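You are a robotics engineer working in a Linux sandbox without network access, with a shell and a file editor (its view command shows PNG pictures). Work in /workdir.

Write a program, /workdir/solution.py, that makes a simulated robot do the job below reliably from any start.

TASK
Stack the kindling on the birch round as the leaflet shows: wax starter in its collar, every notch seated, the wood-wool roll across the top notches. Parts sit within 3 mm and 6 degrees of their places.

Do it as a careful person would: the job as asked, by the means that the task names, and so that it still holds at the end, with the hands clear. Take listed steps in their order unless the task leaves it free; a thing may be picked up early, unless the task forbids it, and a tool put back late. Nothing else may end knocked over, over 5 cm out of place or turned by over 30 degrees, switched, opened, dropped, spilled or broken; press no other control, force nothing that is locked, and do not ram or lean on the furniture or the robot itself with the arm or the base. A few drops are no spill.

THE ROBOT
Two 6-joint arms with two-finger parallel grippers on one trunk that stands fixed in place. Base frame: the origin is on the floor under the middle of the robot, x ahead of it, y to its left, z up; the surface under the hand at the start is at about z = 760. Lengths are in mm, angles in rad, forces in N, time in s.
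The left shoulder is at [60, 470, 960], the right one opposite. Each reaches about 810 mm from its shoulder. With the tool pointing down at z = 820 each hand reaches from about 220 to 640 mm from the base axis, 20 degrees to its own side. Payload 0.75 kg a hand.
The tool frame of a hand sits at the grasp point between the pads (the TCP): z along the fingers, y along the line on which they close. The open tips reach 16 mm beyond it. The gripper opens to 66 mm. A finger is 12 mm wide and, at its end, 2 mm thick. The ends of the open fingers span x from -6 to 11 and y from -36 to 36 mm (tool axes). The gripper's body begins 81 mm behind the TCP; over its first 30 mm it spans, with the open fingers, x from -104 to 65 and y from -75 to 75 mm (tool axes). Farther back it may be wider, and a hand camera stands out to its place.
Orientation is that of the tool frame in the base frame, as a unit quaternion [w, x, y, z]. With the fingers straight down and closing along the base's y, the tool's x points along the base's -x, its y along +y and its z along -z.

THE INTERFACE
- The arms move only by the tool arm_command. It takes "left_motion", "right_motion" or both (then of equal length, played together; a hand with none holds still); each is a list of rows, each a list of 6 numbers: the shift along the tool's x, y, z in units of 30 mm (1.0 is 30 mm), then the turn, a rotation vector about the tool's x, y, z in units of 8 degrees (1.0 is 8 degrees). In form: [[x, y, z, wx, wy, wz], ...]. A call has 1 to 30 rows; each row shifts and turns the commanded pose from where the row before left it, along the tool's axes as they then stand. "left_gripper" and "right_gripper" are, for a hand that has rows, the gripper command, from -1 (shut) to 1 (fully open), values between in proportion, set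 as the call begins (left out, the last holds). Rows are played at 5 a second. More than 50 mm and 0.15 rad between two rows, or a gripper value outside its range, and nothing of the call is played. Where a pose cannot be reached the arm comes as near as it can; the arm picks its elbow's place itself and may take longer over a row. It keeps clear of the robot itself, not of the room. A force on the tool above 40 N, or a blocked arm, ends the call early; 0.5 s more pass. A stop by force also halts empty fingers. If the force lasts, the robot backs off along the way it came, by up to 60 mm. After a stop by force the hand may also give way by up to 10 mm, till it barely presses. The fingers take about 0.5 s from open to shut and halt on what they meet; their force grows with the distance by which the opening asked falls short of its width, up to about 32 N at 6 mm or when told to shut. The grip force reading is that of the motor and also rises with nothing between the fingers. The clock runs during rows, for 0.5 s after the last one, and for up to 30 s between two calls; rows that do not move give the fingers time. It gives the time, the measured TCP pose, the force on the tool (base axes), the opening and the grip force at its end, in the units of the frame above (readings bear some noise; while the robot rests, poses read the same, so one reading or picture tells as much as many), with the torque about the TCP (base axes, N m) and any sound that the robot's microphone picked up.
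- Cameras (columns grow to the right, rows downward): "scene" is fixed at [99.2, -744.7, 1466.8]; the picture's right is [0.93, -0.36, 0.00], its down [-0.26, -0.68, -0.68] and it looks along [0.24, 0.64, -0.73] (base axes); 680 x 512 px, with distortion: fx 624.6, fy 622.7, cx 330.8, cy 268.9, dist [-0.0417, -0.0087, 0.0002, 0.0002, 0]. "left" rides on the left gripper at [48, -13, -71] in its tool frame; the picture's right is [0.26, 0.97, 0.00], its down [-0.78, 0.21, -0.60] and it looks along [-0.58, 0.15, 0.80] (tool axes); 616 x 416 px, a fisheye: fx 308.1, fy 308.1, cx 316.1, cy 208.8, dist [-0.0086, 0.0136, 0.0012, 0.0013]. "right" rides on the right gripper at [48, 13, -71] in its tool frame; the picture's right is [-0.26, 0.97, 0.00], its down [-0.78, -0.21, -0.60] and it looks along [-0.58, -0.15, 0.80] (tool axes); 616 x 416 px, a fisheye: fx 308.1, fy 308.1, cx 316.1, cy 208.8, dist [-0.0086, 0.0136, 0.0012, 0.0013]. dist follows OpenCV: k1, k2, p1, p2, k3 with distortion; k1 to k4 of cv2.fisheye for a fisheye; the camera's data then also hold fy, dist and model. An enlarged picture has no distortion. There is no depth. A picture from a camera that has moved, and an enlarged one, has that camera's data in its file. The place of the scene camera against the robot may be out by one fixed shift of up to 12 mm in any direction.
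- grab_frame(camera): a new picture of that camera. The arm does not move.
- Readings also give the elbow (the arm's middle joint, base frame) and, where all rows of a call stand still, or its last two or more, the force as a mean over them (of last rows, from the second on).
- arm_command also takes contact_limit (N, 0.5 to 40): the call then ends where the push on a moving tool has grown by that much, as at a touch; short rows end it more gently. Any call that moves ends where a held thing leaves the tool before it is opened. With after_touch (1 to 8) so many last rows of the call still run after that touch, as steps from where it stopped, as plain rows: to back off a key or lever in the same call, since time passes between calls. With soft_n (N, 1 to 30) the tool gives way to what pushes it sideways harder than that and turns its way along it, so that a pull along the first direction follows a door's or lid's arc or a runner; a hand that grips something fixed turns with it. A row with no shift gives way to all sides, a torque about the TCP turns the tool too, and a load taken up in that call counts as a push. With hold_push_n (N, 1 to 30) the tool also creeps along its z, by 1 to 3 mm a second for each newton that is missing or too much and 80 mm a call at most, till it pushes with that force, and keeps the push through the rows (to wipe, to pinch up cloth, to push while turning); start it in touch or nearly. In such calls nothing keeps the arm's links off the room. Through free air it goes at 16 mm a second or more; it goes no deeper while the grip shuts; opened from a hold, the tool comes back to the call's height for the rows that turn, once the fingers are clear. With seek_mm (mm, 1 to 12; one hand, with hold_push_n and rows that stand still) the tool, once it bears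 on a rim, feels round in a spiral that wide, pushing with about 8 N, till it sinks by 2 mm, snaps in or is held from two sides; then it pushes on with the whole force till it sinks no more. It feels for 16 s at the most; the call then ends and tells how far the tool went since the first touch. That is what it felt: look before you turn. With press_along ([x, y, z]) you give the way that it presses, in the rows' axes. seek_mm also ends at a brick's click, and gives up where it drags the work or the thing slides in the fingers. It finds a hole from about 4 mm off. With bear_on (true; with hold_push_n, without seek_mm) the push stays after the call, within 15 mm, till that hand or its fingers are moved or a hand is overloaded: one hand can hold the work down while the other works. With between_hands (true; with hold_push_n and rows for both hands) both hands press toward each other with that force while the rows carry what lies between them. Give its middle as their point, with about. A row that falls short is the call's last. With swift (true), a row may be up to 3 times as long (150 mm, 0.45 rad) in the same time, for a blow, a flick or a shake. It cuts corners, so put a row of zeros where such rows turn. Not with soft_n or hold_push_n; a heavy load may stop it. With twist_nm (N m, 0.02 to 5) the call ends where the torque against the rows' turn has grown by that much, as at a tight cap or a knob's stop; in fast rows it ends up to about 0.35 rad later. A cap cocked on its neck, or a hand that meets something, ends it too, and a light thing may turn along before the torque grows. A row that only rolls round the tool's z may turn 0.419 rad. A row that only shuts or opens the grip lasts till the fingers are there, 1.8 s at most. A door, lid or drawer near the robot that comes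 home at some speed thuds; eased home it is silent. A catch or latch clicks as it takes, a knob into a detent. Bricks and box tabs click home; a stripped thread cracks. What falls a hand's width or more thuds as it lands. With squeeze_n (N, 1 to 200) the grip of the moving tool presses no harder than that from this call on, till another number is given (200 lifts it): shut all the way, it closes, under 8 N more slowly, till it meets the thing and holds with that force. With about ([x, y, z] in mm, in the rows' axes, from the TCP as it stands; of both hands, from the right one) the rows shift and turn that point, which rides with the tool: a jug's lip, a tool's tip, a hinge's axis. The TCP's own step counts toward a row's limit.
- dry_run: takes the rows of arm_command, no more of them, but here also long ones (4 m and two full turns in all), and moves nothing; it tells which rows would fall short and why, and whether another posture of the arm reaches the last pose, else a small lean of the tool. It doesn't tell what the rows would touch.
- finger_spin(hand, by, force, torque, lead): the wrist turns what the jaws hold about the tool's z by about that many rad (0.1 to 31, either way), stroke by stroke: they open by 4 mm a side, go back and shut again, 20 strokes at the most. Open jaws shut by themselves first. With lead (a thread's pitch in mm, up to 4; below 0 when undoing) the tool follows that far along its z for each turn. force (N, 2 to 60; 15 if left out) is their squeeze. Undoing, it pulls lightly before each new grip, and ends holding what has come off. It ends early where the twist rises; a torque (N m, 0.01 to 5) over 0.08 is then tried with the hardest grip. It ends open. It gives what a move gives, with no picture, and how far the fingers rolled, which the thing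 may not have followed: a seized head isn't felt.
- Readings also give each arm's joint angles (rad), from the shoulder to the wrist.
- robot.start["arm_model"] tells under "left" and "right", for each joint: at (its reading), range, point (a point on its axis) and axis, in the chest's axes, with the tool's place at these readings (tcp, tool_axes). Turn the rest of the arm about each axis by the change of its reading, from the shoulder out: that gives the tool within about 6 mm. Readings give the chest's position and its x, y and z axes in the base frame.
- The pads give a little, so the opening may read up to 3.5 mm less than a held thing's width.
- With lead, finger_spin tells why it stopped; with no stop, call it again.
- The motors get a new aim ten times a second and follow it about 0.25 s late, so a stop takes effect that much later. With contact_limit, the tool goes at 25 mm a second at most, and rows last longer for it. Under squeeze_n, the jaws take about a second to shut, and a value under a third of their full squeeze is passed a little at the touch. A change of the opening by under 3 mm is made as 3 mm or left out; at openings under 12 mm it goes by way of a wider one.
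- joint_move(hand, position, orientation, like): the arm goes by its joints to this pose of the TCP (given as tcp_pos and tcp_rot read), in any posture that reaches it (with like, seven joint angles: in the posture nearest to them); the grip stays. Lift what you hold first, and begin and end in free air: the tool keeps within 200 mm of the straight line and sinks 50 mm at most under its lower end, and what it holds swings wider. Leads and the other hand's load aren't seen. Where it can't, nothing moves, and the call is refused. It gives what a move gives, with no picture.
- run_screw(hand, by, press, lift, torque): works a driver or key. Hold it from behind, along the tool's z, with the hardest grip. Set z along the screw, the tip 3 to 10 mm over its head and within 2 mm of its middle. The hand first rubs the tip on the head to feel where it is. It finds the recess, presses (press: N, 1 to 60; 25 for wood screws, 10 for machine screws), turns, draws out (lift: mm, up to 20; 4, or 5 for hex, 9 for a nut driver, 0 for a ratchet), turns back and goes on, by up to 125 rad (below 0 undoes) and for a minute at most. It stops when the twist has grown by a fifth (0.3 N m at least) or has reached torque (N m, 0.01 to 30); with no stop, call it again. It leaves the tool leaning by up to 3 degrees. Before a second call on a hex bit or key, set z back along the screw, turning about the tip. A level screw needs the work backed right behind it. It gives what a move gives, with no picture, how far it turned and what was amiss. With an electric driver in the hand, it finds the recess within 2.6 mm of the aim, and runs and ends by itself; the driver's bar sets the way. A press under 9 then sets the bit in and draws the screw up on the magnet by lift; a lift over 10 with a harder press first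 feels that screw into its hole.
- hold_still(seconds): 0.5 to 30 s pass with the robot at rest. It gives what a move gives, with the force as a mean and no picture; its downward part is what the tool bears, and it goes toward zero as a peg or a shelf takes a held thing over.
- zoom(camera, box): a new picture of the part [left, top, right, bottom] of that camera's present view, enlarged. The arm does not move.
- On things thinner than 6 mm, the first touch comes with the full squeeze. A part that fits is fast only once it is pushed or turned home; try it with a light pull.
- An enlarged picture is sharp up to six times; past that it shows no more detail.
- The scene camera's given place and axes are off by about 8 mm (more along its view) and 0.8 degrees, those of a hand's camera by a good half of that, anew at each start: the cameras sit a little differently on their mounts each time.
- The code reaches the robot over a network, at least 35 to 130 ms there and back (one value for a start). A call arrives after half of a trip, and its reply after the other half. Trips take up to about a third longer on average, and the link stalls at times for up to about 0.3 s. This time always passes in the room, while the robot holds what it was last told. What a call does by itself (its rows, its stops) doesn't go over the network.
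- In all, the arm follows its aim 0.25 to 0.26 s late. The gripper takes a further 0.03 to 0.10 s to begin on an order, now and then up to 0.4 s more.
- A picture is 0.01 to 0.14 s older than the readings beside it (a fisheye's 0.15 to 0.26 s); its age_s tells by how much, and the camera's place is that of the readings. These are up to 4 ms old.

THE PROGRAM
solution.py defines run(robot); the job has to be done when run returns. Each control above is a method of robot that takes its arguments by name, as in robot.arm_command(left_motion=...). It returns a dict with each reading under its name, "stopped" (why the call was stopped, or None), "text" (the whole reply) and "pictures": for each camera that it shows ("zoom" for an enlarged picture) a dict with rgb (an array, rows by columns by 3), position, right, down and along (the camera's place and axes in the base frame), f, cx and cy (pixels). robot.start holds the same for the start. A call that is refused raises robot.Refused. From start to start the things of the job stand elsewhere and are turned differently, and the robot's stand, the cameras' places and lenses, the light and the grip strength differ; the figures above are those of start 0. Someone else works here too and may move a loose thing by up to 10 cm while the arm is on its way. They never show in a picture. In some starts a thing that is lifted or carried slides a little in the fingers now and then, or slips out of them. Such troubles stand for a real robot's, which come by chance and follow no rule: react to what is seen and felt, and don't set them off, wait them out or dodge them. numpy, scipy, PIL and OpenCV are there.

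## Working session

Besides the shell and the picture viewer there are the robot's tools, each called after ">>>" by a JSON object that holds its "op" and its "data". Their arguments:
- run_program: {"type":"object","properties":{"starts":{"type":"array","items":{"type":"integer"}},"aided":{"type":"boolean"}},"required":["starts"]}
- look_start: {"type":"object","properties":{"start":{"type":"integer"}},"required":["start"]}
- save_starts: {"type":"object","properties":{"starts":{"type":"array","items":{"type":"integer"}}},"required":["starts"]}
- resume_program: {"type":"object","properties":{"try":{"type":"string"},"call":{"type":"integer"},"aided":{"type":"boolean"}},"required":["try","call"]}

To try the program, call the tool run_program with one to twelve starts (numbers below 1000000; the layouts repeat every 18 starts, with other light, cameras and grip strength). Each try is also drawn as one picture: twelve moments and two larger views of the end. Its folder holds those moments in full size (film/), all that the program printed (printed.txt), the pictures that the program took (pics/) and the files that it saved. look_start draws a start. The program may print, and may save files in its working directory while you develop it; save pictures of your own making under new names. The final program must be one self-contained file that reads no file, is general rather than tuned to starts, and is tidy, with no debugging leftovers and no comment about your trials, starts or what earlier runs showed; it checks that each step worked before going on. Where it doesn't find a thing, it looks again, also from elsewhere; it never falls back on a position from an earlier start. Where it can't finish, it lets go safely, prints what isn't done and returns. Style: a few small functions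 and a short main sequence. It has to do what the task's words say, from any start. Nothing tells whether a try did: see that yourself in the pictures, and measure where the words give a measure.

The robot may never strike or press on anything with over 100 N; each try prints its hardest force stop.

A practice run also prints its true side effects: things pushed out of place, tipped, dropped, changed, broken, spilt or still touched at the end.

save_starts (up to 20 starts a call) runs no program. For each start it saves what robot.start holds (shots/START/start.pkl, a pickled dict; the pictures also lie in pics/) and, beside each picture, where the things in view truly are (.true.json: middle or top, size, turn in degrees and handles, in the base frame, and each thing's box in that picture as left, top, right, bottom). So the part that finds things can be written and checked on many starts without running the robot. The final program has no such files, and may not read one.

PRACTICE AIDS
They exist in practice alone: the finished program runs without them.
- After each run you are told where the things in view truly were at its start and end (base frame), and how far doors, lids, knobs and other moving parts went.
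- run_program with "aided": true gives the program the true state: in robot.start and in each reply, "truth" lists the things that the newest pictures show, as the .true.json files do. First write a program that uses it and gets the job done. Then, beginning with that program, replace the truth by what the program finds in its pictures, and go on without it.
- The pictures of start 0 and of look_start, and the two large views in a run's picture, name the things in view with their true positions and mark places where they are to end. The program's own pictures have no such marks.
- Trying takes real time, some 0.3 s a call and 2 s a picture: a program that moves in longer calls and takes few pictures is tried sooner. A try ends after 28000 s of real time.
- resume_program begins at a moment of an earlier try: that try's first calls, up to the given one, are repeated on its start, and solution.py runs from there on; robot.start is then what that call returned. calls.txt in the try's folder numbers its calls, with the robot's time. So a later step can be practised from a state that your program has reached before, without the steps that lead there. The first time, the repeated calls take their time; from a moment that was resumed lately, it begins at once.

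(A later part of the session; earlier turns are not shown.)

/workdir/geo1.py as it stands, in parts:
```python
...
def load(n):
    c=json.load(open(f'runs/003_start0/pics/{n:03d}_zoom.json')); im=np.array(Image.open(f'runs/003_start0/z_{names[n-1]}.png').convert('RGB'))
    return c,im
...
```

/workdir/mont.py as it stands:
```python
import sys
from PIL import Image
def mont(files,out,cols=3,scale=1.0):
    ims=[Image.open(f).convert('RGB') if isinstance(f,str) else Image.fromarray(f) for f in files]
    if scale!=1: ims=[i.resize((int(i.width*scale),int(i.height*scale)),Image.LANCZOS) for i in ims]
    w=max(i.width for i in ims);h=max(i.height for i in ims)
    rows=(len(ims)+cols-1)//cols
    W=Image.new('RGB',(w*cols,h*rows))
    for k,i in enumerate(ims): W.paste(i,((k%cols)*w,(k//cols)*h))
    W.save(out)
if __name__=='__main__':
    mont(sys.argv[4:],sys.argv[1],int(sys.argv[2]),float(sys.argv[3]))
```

View /workdir/pics/m1.png

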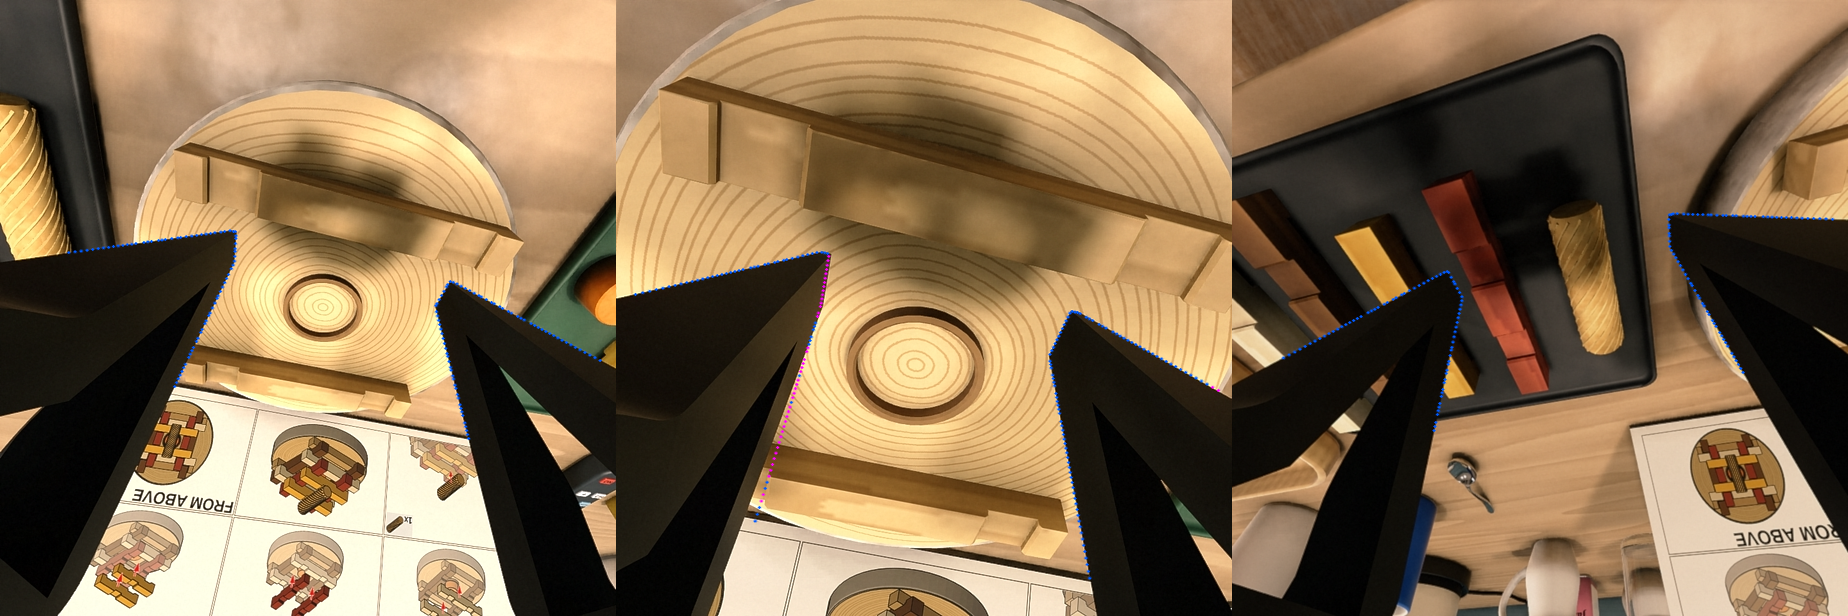

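```bash
cd /workdir && ls && cat vis.py && cat cal.py && cat t3.py && cat probe_head.py
```

```text
cal.py
geo1.py
lst.py
lst.txt
mont.py
pics
probe_head.py
runs
shots
showlog.py
solution.py
start0
t1.py
t2.py
t3.py
vis.py
import cv2
import numpy as np
from scipy.spatial import ConvexHull, cKDTree
from scipy.spatial.transform import Rotation

def frame(shift=(0, 0, 0), turn=(0, 0, 0)):
    T = np.eye(4)
    T[:3, :3], T[:3, 3] = Rotation.from_rotvec(turn).as_matrix(), shift
    return T
def twist(T):
    return np.r_[T[:3, 3], Rotation.from_matrix(T[:3, :3]).as_rotvec()]
inv = np.linalg.inv
def put(T, points):
    return points @ T[:3, :3].T + T[:3, 3]
def unit(v):
    return v / np.maximum(np.linalg.norm(v, axis=-1, keepdims=True), 1e-9)
def adjoint(T):
    R, A = T[:3, :3], np.zeros((6, 6))
    A[:3, :3] = A[3:, 3:] = R
    A[:3, 3:] = np.cross(T[:3, 3], R.T).T
    return A
def spread(shift, turn):
    return np.diag(np.r_[np.broadcast_to(shift, 3), np.radians(np.broadcast_to(turn, 3))] ** 2)

RIDGE, CREASE, SMOOTH = 0, 1, 2
class Shape:
    def __init__(self, edges=np.zeros((0, 4, 3)), kinds=np.zeros(0, int), solids=()):
        self.edges, self.kinds, self.solids = edges, kinds, list(solids)
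    def __add__(self, other):
        return Shape(np.r_[self.edges, other.edges], np.r_[self.kinds, other.kinds], self.solids + other.solids)
    def at(self, T):
        edges = self.edges @ T[:3, :3].T
        edges[:, 0] += T[:3, 3]
        return Shape(edges, self.kinds, [s @ inv(T) for s in self.solids])

def line(a, b, n1, n2, kind=RIDGE):
    a, b = np.array(a, float), np.array(b, float)
    n = int(np.linalg.norm(b - a) + 0.637) + 1
    edges = np.array([[a, unit(b - a), n1, n2]] * n, float)
    edges[:, 0] += np.outer((np.arange(n) + 0.5) / n, b - a)
    return Shape(edges, np.full(n, kind))
def solid(corners):
    return Shape(solids=[np.unique(ConvexHull(corners).equations.round(4), axis=0)])
def box(xs, ys, zs):
    return solid([(x, y, z) for x in xs for y in ys for z in zs])
def prism(profile, half, smooth=False):
    P = np.array([(x, 0, z) for x, z in profile], float)
    side, shape = np.array([0, 1., 0]), Shape()
    normals = unit(np.cross(np.roll(P, -1, 0) - P, side))
    for i, a in enumerate(P):
        b, n, m = P[(i + 1) % len(P)], normals[i], normals[i - 1]
        kind = SMOOTH if smooth else RIDGE if np.cross(m, n)[1] > 0 else CREASE
        shape += line(a - half * side, a + half * side, m, n, kind)
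        for s in (side, -side):
            shape += line(a + half * s, b + half * s, n, s)
    return shape
G=dict(notch=10.7,chamfer=1.5,depth=4.,half=10.,h=11.,rail=80.,sink=4.,rx=65.,ry=56.,rim=110.,ci=22.,co=25.,ch=6.,top=26.,wax=20.,waxh=24.,bark=114.)
def face(half, notches):
    n,c,d,h=G['notch'],G['chamfer'],G['depth'],G['h']
    cut = [(-n-c, h), (-n, h-c), (-n, h-d), (n, h-d), (n, h-c), (n+c, h)]
    return [(-half, h)] + [(x + u, z) for x in notches for u, z in cut] + [(half, h)]
def stick(half, above, below):
    top, bottom = face(half, above), face(half, below)
    shape = prism(top + [(-x, -z) for x, z in bottom], G['half']) + box((-half + .3, half - .3), (-9.7, 9.7), (-6.5, 6.5))
    for s, profile in ((1, top), (-1, bottom)):
        for (a, _), (b, _) in zip(profile[::6], profile[1::6]):
            shape += box((a + .3, b - .3), (-9.7, 9.7), (0, 10.7 * s))
    return shape
def circle(radius, n=48):
    return [(radius * np.cos(a), -radius * np.sin(a)) for a in np.arange(n) * 2 * np.pi / n]
UPRIGHT = frame(turn=(np.pi / 2, 0, 0))
def ring(radius, z, outward, kind=RIDGE):
    a = np.linspace(0, 2 * np.pi, int(radius + .37) * 6, endpoint=False)
    r = np.c_[np.cos(a), np.sin(a), 0 * a]
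    up = np.tile([0, 0, 1.], (len(a), 1))
    return Shape(np.stack([radius * r + z * up, np.cross(up, r), up, outward * r], 1), np.full(len(a), kind))
def birch_round():
    s = ring(G['rim'], 0, 1) + ring(G['ci'], G['ch'], -1) + ring(G['co'], G['ch'], 1) + ring(G['ci'], 0, -1, CREASE) + ring(G['co'], 0, 1, CREASE)
    h=G['rail'];z=G['sink']-11
    rail = prism(face(h, (-G['ry'], G['ry'])) + [(h, z), (-h, z)], G['half']) + Shape(solids=stick(h, (-G['ry'], G['ry']), ()).solids)
    for x in (-G['rx'], G['rx']):
        s += rail.at(frame((x, 0, 11 - G['sink']), (0, 0, np.pi / 2)))
    return s
G.update(tx=6.,tz=16.,tu=2.,fx=0.3,ox=0.3,ou=0.25,gap=0.)
def fingers(width):
    shape=Shape()
    for s in (-1,1):
        P=lambda x,u,z:np.array([x,s*(width/2+G['gap']+u),z])
        tx,tz,tu=G['tx'],G['tz'],G['tu']
        n=(0,0,-1);m=(0,0,1)
        pts=[P(tx+45*G['ox'],tu+45*G['ou'],tz-45),P(tx,tu,tz),P(tx,0,tz),P(-tx,0,tz),P(-tx-45*G['fx'],0,tz-45)]
        for a,b in zip(pts,pts[1:]): shape+=line(a,b,n,m)
    return shape
def finger_solids(width):
    shape=Shape()
    for s in (-1,1):
        P=lambda x,u,z:np.array([x,s*(width/2+u),z])
        shape+=solid([P(x,u,17) for x in (-7,7) for u in (-.5,3)]+[P(x,u,-55) for x in (-32,32) for u in (-.5,24)])
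        shape+=solid([P(x,u,z) for x in (-30,30) for u in (0,42) for z in (-38,-70)])
    return shape
def sticks():
    return {'oak': stick(91, (-47, 47), (-65, 65)), 'birch': stick(82, (-38, 38), (-56, 56)),
            'cherry': stick(73, (-29, 29), (-47, 47)), 'pine': stick(64, (0,), (-38, 38))}

class View:
    BINS = 12
    def __init__(self, picture):
        self.rgb = picture['rgb'].astype(np.float32)
        self.f, self.centre = picture['f'], np.array([picture['cx'], picture['cy']])
        self.size = np.array(self.rgb.shape[1::-1])
        self.soft = cv2.GaussianBlur(self.rgb, (0, 0), 0.7)
        self.hidden = Shape()
        self._near = None
    def project(self, points):
        return self.f * points[..., :2] / np.maximum(points[..., 2:], 1) + self.centre
    def sample(self, pixels, image=None):
        flat = pixels.reshape(len(pixels), -1, 2).astype(np.float32)
        image = self.soft if image is None else image
        return cv2.remap(image, flat, None, cv2.INTER_LINEAR, borderMode=cv2.BORDER_REPLICATE).reshape(pixels.shape[:-1] + image.shape[2:])
    def nearness(self):
        if self._near is None:
            tone = np.log(self.soft + 20)
            gx, gy = cv2.Sobel(tone, -1, 1, 0) / 8, cv2.Sobel(tone, -1, 0, 1) / 8
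            best = np.argmax(gx * gx + gy * gy, 2)[..., None]
            gx, gy = (np.take_along_axis(g, best, 2)[..., 0] for g in (gx, gy))
            edge = cv2.Canny((gx * 2e4).astype(np.int16), (gy * 2e4).astype(np.int16), 300, 600, L2gradient=True) > 0
            way = np.arctan2(gy, gx) * self.BINS / np.pi
            self._near = np.array([cv2.distanceTransform(
                (~(edge & (np.abs((way - k + self.BINS / 2) % self.BINS - self.BINS / 2) < 1))).astype(np.uint8), cv2.DIST_L2, 3)
                for k in range(self.BINS)])
        return self._near

def blocked(points, solids):
    """Which points (camera frame) lie behind one of the convex solids."""
    out = np.zeros(len(points), bool)
    for planes in solids:
        rate = points @ planes[:, :3].T
        t = -planes[:, 3] / np.where(np.abs(rate) < 1e-9, 1e-9, rate)
        out |= np.where(rate < 0, t, 0).max(1) < np.where(rate >= 0, t, 1).min(1).clip(max=1)
    return out

def outline(view, shape, T, gap=5, others=Shape()):
    seen = shape.at(T)
    P, D, N1, N2 = seen.edges.transpose(1, 0, 2)
    fronts = ((N1 * P).sum(1) < 0).astype(int) + ((N2 * P).sum(1) < 0)
    px = view.project(P)
    step = view.project(P + D) - px
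    length = np.linalg.norm(step, axis=1)
    keep = np.choose(shape.kinds, [fronts > 0, fronts == 2, fronts == 1]) & (P[:, 2] > 20) & (length > 0.25)
    keep &= (px > 6).all(1) & (px < view.size - 7).all(1)
    i = np.flatnonzero(keep)
    i = i[np.diff(np.cumsum(length[i]) // gap, prepend=-1) > 0]
    i = i[~blocked(P[i], seen.solids + view.hidden.solids + others.at(T).solids)]
    return shape.edges[i, 0], unit(step[i]), fronts[i] == 1, i

def search(view, points, along, T, prior, cov, rng, n=1200):
    near = view.nearness()
    pick = rng.permutation(len(points))[:220]
    points, along = points[pick], along[pick]
    way = np.round(np.arctan2(along[:, 0], -along[:, 1]) * view.BINS / np.pi).astype(int) % view.BINS
    root = np.linalg.cholesky(cov)
    def rate(z, sigma):
        d = z @ root.T
        R = T[:3, :3] @ Rotation.from_rotvec(d[:, 3:]).as_matrix()
        P = points.astype('f4') @ R.transpose(0, 2, 1).astype('f4') + put(T, d[:, :3])[:, None].astype('f4')
        px = np.clip(view.project(P) + 0.5, 0, view.size - 1).astype(int)
        return (1 / (1 + (near[way, px[..., 1], px[..., 0]] / sigma) ** 2)).mean(1) - 0.002 * (z * z).sum(1)
    J = jacobian(view, points, along, T) @ root
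    w, V = np.linalg.eigh(J.T @ J / len(J))
    z = rng.normal(size=(4 * n, 6)) * 1.2
    for sigma, keep in ((5, 120), (4, 100), (3, 60), (2.5, 40), (2, 25), (1.5, 12)):
        z = z[np.argsort(-rate(z, sigma))[:keep]]
        jitter = (rng.normal(size=(n, 6)) / np.sqrt(w / (0.45 * sigma) ** 2 + 4)) @ V.T
        z = np.r_[z, z[np.arange(n) % keep] + jitter]
    d = root @ z[np.argmax(rate(z, 1.5))]
    return T @ frame(d[:3], d[3:])

def jacobian(view, points, along, T):
    P = put(T, points)
    normal = np.c_[-along[:, 1], along[:, 0]]
    g = np.c_[normal, -(normal * P[:, :2]).sum(1) / P[:, 2]] * (view.f / P[:, 2:]) @ T[:3, :3]
    return np.c_[g, np.cross(points, g)]

def measure(view, px, along, reach):
    normal = np.c_[-along[:, 1], along[:, 0]]
    d = np.arange(-6, 6.1, 0.5)
    grid = px[:, None, None] + d[:, None, None] * normal[:, None, None] + np.arange(-3, 3.1, 1.5)[:, None] * along[:, None, None]
    strip = view.sample(grid).mean(2)
    slope = np.linalg.norm(strip[:, 2:] - strip[:, :-2], axis=2)
    level = np.linalg.norm(strip[:, 2:] + strip[:, :-2], axis=2) / 2 + 30
    a, b, c = slope[:, :-2], slope[:, 1:-1], slope[:, 2:]
    offset = d[2:-2] + 0.25 * (a - c) / np.minimum(a - 2 * b + c, -1e-6)
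    strength = np.where((b >= a) & (b > c), b / level[:, 1:-1], 0)
    best = np.argmax(strength / (strength + 0.08) * np.exp(-0.5 * (offset / reach) ** 2), 1)
    rows = np.arange(len(px))
    return offset[rows, best].clip(-6, 6), strength[rows, best]

def refine(view, shape, T, prior, cov, others=Shape(), reaches=(2.5, 2, 1.5, 1.2, 1, 1)):
    info = inv(cov)
    for k, reach in enumerate(reaches):
        if k % 3 == 0:
            points, along, rim, idx = outline(view, shape, T, others=others)
            if len(points) < 12: return T, cov, 0, None
            px = view.project(put(T, points))
            crowd = np.zeros(len(px), bool)
            for i, j in cKDTree(px).query_pairs(4):
                step = px[j] - px[i]
                if abs(along[i] @ along[j]) > 0.95 and 0.4 < abs(step @ [-along[i, 1], along[i, 0]]) < 2.5:
                    crowd[i] |= not rim[i]; crowd[j] |= not rim[j]
            points, along, idx = points[~crowd], along[~crowd], idx[~crowd]
        px = view.project(put(T, points))
        r, strength = measure(view, px, along, reach)
        J = jacobian(view, points, along, T)
        d = np.zeros(6); off = twist(inv(prior) @ T)
        for _ in range(3):
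            w = strength ** 2 / (strength ** 2 + 0.02 ** 2) / (1 + ((r - J @ d) / (0.5 * reach)) ** 2)
            H = J.T @ (w[:, None] * J) * 0.5 + info
            d = np.linalg.solve(H, 0.5 * J.T @ (w * r) - info @ off)
        T = T @ frame(d[:3], d[3:])
    r = r - J @ d
    hit = (strength > 0.012) & (np.abs(r) < 0.9)
    return T, inv(H), hit.mean(), dict(px=px, hit=hit, r=r, w=w, idx=idx, J=J, along=along, points=points)

def fit(view, shape, prior, cov, others=Shape(), seed=0):
    rng = np.random.default_rng(seed)
    T = prior
    points, along, _, _ = outline(view, shape, T, others=others)
    if len(points) < 12: return T, cov, 0, None
    T = search(view, points, along, T, prior, cov, rng)
    return refine(view, shape, T, prior, cov, others)

def cam_pose(p):
    T = np.eye(4); T[:3, :3] = Rotation.from_matrix(np.array([p['right'], p['down'], p['along']]).T).as_matrix(); T[:3, 3] = p['position']; return T
def tool_pose(r, h):
    q = r[h + '_tcp_rot']; return frame(r[h + '_tcp_pos'], Rotation.from_quat([*q[1:], q[0]]).as_rotvec())
def draw(view, info, scale=1):
    im = cv2.resize(view.rgb.astype(np.uint8), None, fx=scale, fy=scale, interpolation=cv2.INTER_CUBIC)
    if info:
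        for p, h in zip(info['px'], info['hit']):
            cv2.circle(im, tuple(int(v) for v in ((p + .5) * scale - .5) * 16), 14, (0, 90, 255) if h else (255, 0, 255), -1, cv2.LINE_AA, 4)
    return im
import pickle,vis
from vis import *
from mont import mont
np.set_printoptions(precision=3,suppress=True,linewidth=200)
def calibrate(items,names,rounds=5,reaches=(2,1.5,1)):
    """items: [view, builder, T, cov]"""
    for it in range(rounds):
        H=np.eye(len(names))*0.5;g=np.zeros(len(names));qs=[]
        for item in items:
            v,build,T,cov=item[:4]; S=build()
            T,_,q,info=refine(v,S,T,T,cov,reaches=reaches); item[2]=T; qs.append(q); item[4:]=[info]
            n=np.c_[-info['along'][:,1],info['along'][:,0]]; cols=[]
            p0=v.project(put(T,S.edges[info['idx'],0]))
            for k in names:
                G[k]+=1e-4; S2=build(); G[k]-=1e-4
                assert len(S2.edges)==len(S.edges),k
                cols.append(((v.project(put(T,S2.edges[info['idx'],0]))-p0)*n).sum(1)/1e-4)
            B=np.array(cols).T;J=info['J'];w=info['w'];r=info['r']
            Hp=inv(J.T@(w[:,None]*J)+inv(cov));X=B.T@(w[:,None]*J)
            H+=B.T@(w[:,None]*B)-X@Hp@X.T; g+=B.T@(w*r)-X@Hp@(J.T@(w*r))
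        d=np.linalg.solve(H,g)
        for k,x in zip(names,d):G[k]+=x
        print(' '.join(f'{k}={G[k]:.3f}' for k in names),'q',np.round(np.mean(qs),3),np.round(np.min(qs),3))
from cal import *
from scipy.optimize import least_squares
L=pickle.load(open('runs/006_start4/log.pkl','rb'))
tag,h,rd,r=L[4];p=r['pictures']['zoom'];v=View(p);M=inv(cam_pose(p))@tool_pose(rd,h);w=42.9
def dl(P,a,b):
    a,b=np.array(a,float),np.array(b,float);d=unit(b-a);return (P-a)@[-d[1],d[0]]
def res(x):
    T=M@frame(x[:3]);tx,tu,fx,ox,ou=x[3:];pr=lambda x_,s,u,z:v.project(put(T,np.array([[x_,s*(w/2+u),z]])))[0]
    return np.r_[pr(tx,-1,0,16)-(214,257),pr(-tx,-1,0,16)-(206,305),pr(tx,1,0,16)-(455,311),pr(-tx,1,0,16)-(433,357),pr(tx,-1,tu,16)-(203,252),pr(tx,1,tu,16)-(466,314),
      dl(pr(tx+30*ox,-1,tu+30*ou,-14),(203,252),(0,299)),dl(pr(tx+30*ox,1,tu+30*ou,-14),(466,314),(615,399)),dl(pr(-tx-30*fx,-1,0,-14),(206,305),(91,615)),dl(pr(-tx-30*fx,1,0,-14),(433,357),(481,615))]
o=least_squares(res,[0,0,0,5,2,.3,.3,.25]);print(o.x,o.fun.round(1))
G.update(zip(['tx','tu','fx','ox','ou'],o.x[3:]))
items=[]
for f,idx in (('runs/006_start4/log.pkl',(0,1,3,4,68,70,103,107)),('runs/006_start0/log.pkl',(0,1,3,4,68,70,87)),('runs/005_start13/log.pkl',(2,4))):
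    L=pickle.load(open(f,'rb'))
    for i in idx:
        tag,h,rd,r=L[i];p=r['pictures']['zoom'];v=View(p);M=inv(cam_pose(p))@tool_pose(rd,h);w=rd[h+'_grip_width']
        b=lambda w=w:fingers(w)
        A=adjoint(frame((48,0,-71)));cov=A@spread(4,.6)@A.T
        T,c,q,info=fit(v,b(),M,cov);items.append([v,b,T,cov]);print(f[5:16],i,h,w,round(q,2),inv(T)[:3,3],np.degrees(twist(inv(M)@T)[3:]))
calibrate(items,['tx','tu','fx','ox','ou','gap'])
for it in items: print(inv(it[2])[:3,3],Rotation.from_matrix(inv(it[2])[:3,:3]).as_euler('xyz',degrees=True))
mont([draw(items[i][0],items[i][4]) for i in (0,3,6)],'pics/m1.png',3)
import numpy as np, time, pickle
from scipy.spatial.transform import Rotation as Rot
np.set_printoptions(precision=2,suppress=True,linewidth=200)
def pose(r,h):
    q=r[h+'_tcp_rot']; return np.array(r[h+'_tcp_pos']),Rot.from_quat([q[1],q[2],q[3],q[0]])
DOWN=Rot.from_matrix(np.diag([-1.,1,-1]))
def rows(p0,R0,p1,R1,n):
    out=[];rv=(R0.inv()*R1).as_rotvec()/n;R=R0
    for i in range(n):
        out.append(list(R.inv().apply((p1-p0)/n)/30)+list(np.degrees(rv)/8));R=R*Rot.from_rotvec(rv)
    return [[float(v) for v in r] for r in out]
def run(robot):
    log=[]
    cmd={h:pose(robot.start,h) for h in('left','right')}
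    last={}
    def go(h,p,yaw=0,g=None,step=25,lean=0,**k):
        p=np.array(p,float);R=Rot.from_euler('z',yaw,degrees=True)*Rot.from_euler('y',-lean,degrees=True)*DOWN
        p0,R0=cmd[h]
        n=int(max(np.linalg.norm(p-p0)/step,(R0.inv()*R).magnitude()/0.12,2))+1
        a={h+'_motion':rows(p0,R0,p,R,min(n,28))+[[0.]*6]*2}
        if g is not None:a[h+'_gripper']=g
        r=robot.arm_command(**a,**k);cmd[h]=(p,R);last['r']=r;r['cmd']=(p,R.as_matrix())
        print(h,p,yaw,'err',pose(r,h)[0]-p,r[h+'_grip_width'],r[h+'_grip_force'],r[h+'_wrist_force'],r['stopped'])
        return r
    def snap(h,tag,boxes=()):
        t=time.time()
        for b in boxes:
            r=robot.zoom(camera=h,box=b);log.append((tag+'z',h,last['r'],r))
            0 and print(b,r['text'],{k:v for k,v in r['pictures']['zoom'].items() if k in('f','cx','cy')},r['pictures']['zoom']['rgb'].shape)
        pass
    T=robot.start['truth']
    get=lambda n:sorted([t for t in T if n in t['name']],key=lambda t:-t['centre'][1])
    rd=np.array(get('round')[0]['centre']); h='left' if rd[1]>0 else 'right'; o='right' if h=='left' else 'left'; s=1 if h=='left' else -1
```

```bash
cd /workdir && cat solution.py && cat t1.py && cat showlog.py && cat mont.py && head -c 2500 lst.txt
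```

```text
import numpy as np, time, pickle
from scipy.spatial.transform import Rotation as Rot
np.set_printoptions(precision=2,suppress=True,linewidth=200)
def pose(r,h):
    q=r[h+'_tcp_rot']; return np.array(r[h+'_tcp_pos']),Rot.from_quat([q[1],q[2],q[3],q[0]])
DOWN=Rot.from_matrix(np.diag([-1.,1,-1]))
def rows(p0,R0,p1,R1,n):
    out=[];rv=(R0.inv()*R1).as_rotvec()/n;R=R0
    for i in range(n):
        out.append(list(R.inv().apply((p1-p0)/n)/30)+list(np.degrees(rv)/8));R=R*Rot.from_rotvec(rv)
    return [[float(v) for v in r] for r in out]
def run(robot):
    log=[]
    cmd={h:pose(robot.start,h) for h in('left','right')}
    last={}
    def go(h,p,yaw=0,g=None,step=25,lean=0,**k):
        p=np.array(p,float);R=Rot.from_euler('z',yaw,degrees=True)*Rot.from_euler('y',-lean,degrees=True)*DOWN
        p0,R0=cmd[h]
        n=int(max(np.linalg.norm(p-p0)/step,(R0.inv()*R).magnitude()/0.12,2))+1
        a={h+'_motion':rows(p0,R0,p,R,min(n,28))+[[0.]*6]*2}
        if g is not None:a[h+'_gripper']=g
        r=robot.arm_command(**a,**k);cmd[h]=(p,R);last['r']=r;r['cmd']=(p,R.as_matrix())
        print(h,p,yaw,'err',pose(r,h)[0]-p,r[h+'_grip_width'],r[h+'_grip_force'],r[h+'_wrist_force'],r['stopped'])
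        return r
    def snap(h,tag,boxes=()):
        t=time.time()
        for b in boxes:
            r=robot.zoom(camera=h,box=b);log.append((tag+'z',h,last['r'],r))
            0 and print(b,r['text'],{k:v for k,v in r['pictures']['zoom'].items() if k in('f','cx','cy')},r['pictures']['zoom']['rgb'].shape)
        pass
    T=robot.start['truth']
    get=lambda n:sorted([t for t in T if n in t['name']],key=lambda t:-t['centre'][1])
    rd=np.array(get('round')[0]['centre']); h='left' if rd[1]>0 else 'right'; o='right' if h=='left' else 'left'; s=1 if h=='left' else -1

    W=[100,0,516,416]
    go(o,[300,-s*330,950])
    for g in (1,0.3,-0.4,-1):
        go(h,[rd[0]-60,rd[1],880],g=g); snap(h,f'open{g}',[W,[170,60,470,300],[0,0,616,416]])
    p=np.array([rd[0]-60,rd[1],870.]); go(h,p,g=1)
    for ax in range(3):
        for sg in [1]*5+[-1]*8+[1]*3:
            p[ax]+=sg*(2 if ax<2 else 3); go(h,p); snap(h,f'ax{ax}',[W])
    for yaw in (1,2,3,2,1,0,-1,-2): go(h,p,yaw=yaw); snap(h,f'yaw',[W])
    for yaw in (-30,-60,-90,-120,30,60):
        c,sn=np.cos(np.radians(yaw*s)),np.sin(np.radians(yaw*s))
        go(h,[rd[0]-60*c,rd[1]-60*sn,880],yaw=yaw*s); snap(h,f'turn',[W])
    for z in (850,900,950,1000): go(h,[rd[0]-60,rd[1],z]); snap(h,'height',[W])
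    go(h,[rd[0]-90,rd[1],900],lean=20); snap(h,'lean',[W])
    for hh,k in (('left',0),('right',1)):
        if hh!=h: go(h,[300,s*330,950])
        for n in ('oak stick','pine stick','wax' if k==0 else 'roll'):
            st=np.array(get(n)[k if 'stick' in n else 0]['centre'])
            if np.hypot(st[0]-110,st[1]-470*(1-2*k))>580: continue
            go(hh,[st[0]-50,st[1],860]); snap(hh,n,[W,[200,0,420,260]])
            go(hh,[st[0]-20,st[1],825]); snap(hh,n,[W,[200,0,420,260]])
            go(hh,[st[0]-20,st[1],860])
        st=np.array(get('birch stick' if k else 'oak stick')[k]['centre'])
        sg=1-2*k
        go(hh,[st[0],st[1]+sg*20,860],yaw=-90*sg); snap(hh,'side',[W,[200,20,420,260]])
        go(hh,[st[0]+40,st[1]+sg*20,830],yaw=-90*sg); snap(hh,'side',[W,[200,20,420,260]])
        go(hh,[300,sg*330,950])
    pickle.dump(log,open('log.pkl','wb'))
import pickle,time
from vis import *
from mont import mont
np.set_printoptions(precision=2,suppress=True,linewidth=200)
R=birch_round()
ims=[]
for f,c,yaw in (('runs/006_start4/log.pkl',(388,121,786),-1),('runs/006_start0/log.pkl',(388,-73,786),-4)):
    L=pickle.load(open(f,'rb'))
    W=frame(c,(0,0,np.radians(yaw)))
    for i in [0,4,68,70,73,74,77,78]:
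        tag,h,rd,r=L[i];p=r['pictures']['zoom'];t=time.time()
        v=View(p);C=cam_pose(p);tool=tool_pose(rd,h)
        A=adjoint(inv(W)@tool@frame((0,0,-100)))
        T,cov,q,info=fit(v,R,inv(C)@W,A@spread(6,3)@A.T)
        Ct=W@inv(T); E=Ct@inv(C)@tool
        print(i,tag,'q %.2f'%q,'dpos',E[:3,3]-tool[:3,3],'drot',np.degrees(twist(E@inv(tool))[3:]),'sd',np.sqrt(np.diag(cov))*[1,1,1,57,57,57],'%.2f'%(time.time()-t))
        ims.append(draw(v,info))
mont([ims[i] for i in (0,1,3,5,9,12)],'pics/m1.png',3)
import pickle,sys,cv2,numpy as np
from mont import mont
def ims(f,sel=None):
    out=[]
    for i,(tag,h,rd,r) in enumerate(pickle.load(open(f,'rb'))):
        if sel is not None and i not in sel: continue
        p=list(r['pictures'].values())[0]; im=p['rgb'].copy()
        cv2.putText(im,f'{i} {tag}',(5,im.shape[0]-8),0,0.6,(0,255,255),2); out.append(im)
    return out
if __name__=='__main__':
    mont(ims(sys.argv[1],eval(sys.argv[3]) if len(sys.argv)>3 else None),sys.argv[2],3)
import sys
from PIL import Image
def mont(files,out,cols=3,scale=1.0):
    ims=[Image.open(f).convert('RGB') if isinstance(f,str) else Image.fromarray(f) for f in files]
    if scale!=1: ims=[i.resize((int(i.width*scale),int(i.height*scale)),Image.LANCZOS) for i in ims]
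    w=max(i.width for i in ims);h=max(i.height for i in ims)
    rows=(len(ims)+cols-1)//cols
    W=Image.new('RGB',(w*cols,h*rows))
    for k,i in enumerate(ims): W.paste(i,((k%cols)*w,(k//cols)*h))
    W.save(out)
if __name__=='__main__':
    mont(sys.argv[4:],sys.argv[1],int(sys.argv[2]),float(sys.argv[3]))
== 0 L [284.3, 47.2, 1044.0] R [335.4, -248.9, 1095.9] scene [  99.2 -744.7 1466.8] 624.6 sh [60.0, 470.0, 0.0] [0.1, -0.0, 959.9] 308.1 (416, 616, 3)
    notched oak stick [373.0, 317.0, 776.0] [182.0, 20.0, 22.0] 177.0
    notched cherry stick [371.0, 264.0, 776.0] [146.0, 20.0, 22.0] 177.0
    notched birch stick [368.0, 211.0, 776.0] [164.0, 20.0, 22.0] 177.0
    green kindling tray [368.0, 209.0, 765.0] [280.0, 215.0, 11.0] -93.0
    notched pine stick [366.0, 158.0, 776.0] [128.0, 20.0, 22.0] 177.0
    wax starter [333.0, 103.0, 777.0] [40.0, 40.0, 24.0] 87.0
    birch round [388.0, -73.0, 784.0] [228.0, 228.0, 48.0] -94.0
    kindling leaflet [648.0, -92.0, 893.0] [420.0, 193.0, 265.0] -85.0
    wood-wool roll [370.0, -254.0, 779.0] [27.0, 90.0, 27.0] 90.0
    notched cherry stick [370.0, -309.0, 776.0] [146.0, 20.0, 22.0] -180.0
    black kindling tray [370.0, -360.0, 765.0] [280.0, 215.0, 11.0] -90.0
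    notched pine stick [370.0, -362.0, 776.0] [128.0, 20.0, 22.0] -180.0
    notched oak stick [370.0, -415.0, 776.0] [182.0, 20.0, 22.0] -180.0
    teaspoon [590.0, -440.0, 767.0] [140.0, 29.0, 14.0] 170.0
    notched birch stick [370.0, -468.0, 776.0] [164.0, 20.0, 22.0] -180.0
== 1 L [330.9, 254.9, 1048.4] R [340.7, -88.0, 981.2] scene [-286.7  940.8 2217.3] 682.0 sh [60.0, 470.0, 0.0] [-0.0, -0.0, 960.1] 308.1 (416, 616, 3)
    notched oak stick [368.0, 518.0, 776.0] [182.0, 20.0, 22.0] 179.0
    notched cherry stick [367.0, 465.0, 776.0] [146.0, 20.0, 22.0] 179.0
    notched birch stick [366.0, 412.0, 776.0] [164.0, 20.0, 22.0] 179.0
    green kindling tray [366.0, 410.0, 765.0] [280.0, 215.0, 11.0] -91.0
    notched pine stick [364.0, 359.0, 776.0] [128.0, 20.0, 22.0] 179.0
    wax starter [333.0, 304.0, 777.0] [40.0, 40.0, 24.0] 89.0
    kindling leaflet [656.0, 128.0, 893.0] [420.0, 193.0, 265.0] -88.0
    birch round [416.0, 121.0, 784.0] [228.0, 228.0, 48.0] -91.0
    wood-wool roll [370.0, -54.0, 779.0] [27.0, 90.0, 27.0] 90.0
    notched cherry stick [370.0, -109.0, 776.0] [146.0, 20.0, 22.0] 180.0
    black kindling tray [370.0, -160.0, 765.0] [280.0, 215.0, 11.0] -90.0
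    notched pine stick [370.0, -162.0, 776.0] [128.0, 20.0, 22.0] -180.0
    notched oak stick [370.0, -215.0, 776.0] [182.0, 20.0, 22.0] -180.0
    teaspoon [590.0, -240.0, 767.0] [140.0, 29.0, 14.0] 170.0
    notched birch stick [370.0, -268.0, 776.0] [164.0, 20.0, 22.0] -180.0
== 2 L [455.7, 352.7, 1024.9] R [346.7, -62.5, 1021.9] scene [-498.5 1199.  1850.5] 682.0 sh [
```

View /workdir/start0/pics/000_scene.png

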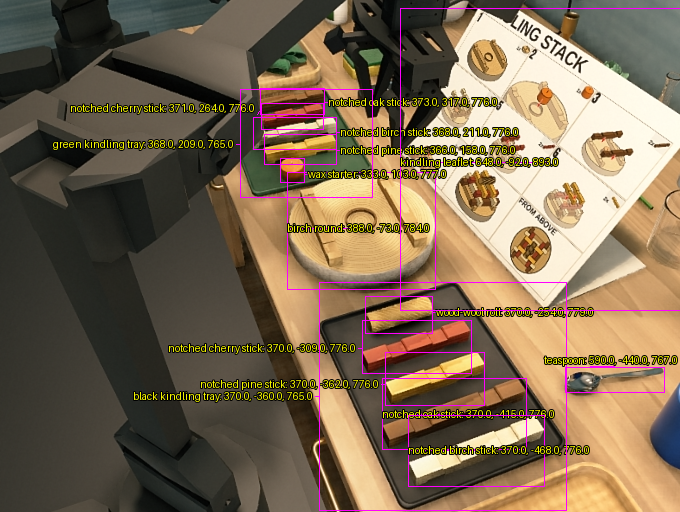

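```bash
cd /workdir && python showlog.py runs/006_start4/log.pkl pics/m1.png "[0,3,6,9,77,79,81,87,89]" && ls runs runs/003_start0 && python - <<'E'
import pickle
for s in (0,4):
    L=pickle.load(open(f'runs/006_start{s}/log.pkl','rb'))
    print(s,[(i,t,h[0]) for i,(t,h,a,b) in enumerate(L) if i>=77])
E
```

```text
runs:
002_start1
003_start0
004_start0
005_start0
005_start13
006_start0
006_start4

runs/003_start0:
calls.txt
film
film.png
pics
printed.txt
solution.py
z_green.png
z_l.png
z_leaf.png
z_leafA.png
z_leafB.png
z_leafC.png
z_leafD.png
z_leafE.png
z_leafF.png
z_leafG.png
z_r.png
z_round.png
z_st2.png
z_st3.png
z_sticks.png
0 [(77, 'heightz', 'r'), (78, 'leanz', 'r'), (79, 'oak stickz', 'l'), (80, 'oak stickz', 'l'), (81, 'oak stickz', 'l'), (82, 'oak stickz', 'l'), (83, 'pine stickz', 'l'), (84, 'pine stickz', 'l'), (85, 'pine stickz', 'l'), (86, 'pine stickz', 'l'), (87, 'waxz', 'l'), (88, 'waxz', 'l'), (89, 'waxz', 'l'), (90, 'waxz', 'l'), (91, 'sidez', 'l'), (92, 'sidez', 'l'), (93, 'sidez', 'l'), (94, 'sidez', 'l'), (95, 'oak stickz', 'r'), (96, 'oak stickz', 'r'), (97, 'oak stickz', 'r'), (98, 'oak stickz', 'r'), (99, 'pine stickz', 'r'), (100, 'pine stickz', 'r'), (101, 'pine stickz', 'r'), (102, 'pine stickz', 'r'), (103, 'rollz', 'r'), (104, 'rollz', 'r'), (105, 'rollz', 'r'), (106, 'rollz', 'r'), (107, 'sidez', 'r'), (108, 'sidez', 'r'), (109, 'sidez', 'r'), (110, 'sidez', 'r')]
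4 [(77, 'heightz', 'l'), (78, 'leanz', 'l'), (79, 'oak stickz', 'l'), (80, 'oak stickz', 'l'), (81, 'oak stickz', 'l'), (82, 'oak stickz', 'l'), (83, 'pine stickz', 'l'), (84, 'pine stickz', 'l'), (85, 'pine stickz', 'l'), (86, 'pine stickz', 'l'), (87, 'waxz', 'l'), (88, 'waxz', 'l'), (89, 'waxz', 'l'), (90, 'waxz', 'l'), (91, 'sidez', 'l'), (92, 'sidez', 'l'), (93, 'sidez', 'l'), (94, 'sidez', 'l'), (95, 'oak stickz', 'r'), (96, 'oak stickz', 'r'), (97, 'oak stickz', 'r'), (98, 'oak stickz', 'r'), (99, 'pine stickz', 'r'), (100, 'pine stickz', 'r'), (101, 'pine stickz', 'r'), (102, 'pine stickz', 'r'), (103, 'rollz', 'r'), (104, 'rollz', 'r'), (105, 'rollz', 'r'), (106, 'rollz', 'r'), (107, 'sidez', 'r'), (108, 'sidez', 'r'), (109, 'sidez', 'r'), (110, 'sidez', 'r')]
```

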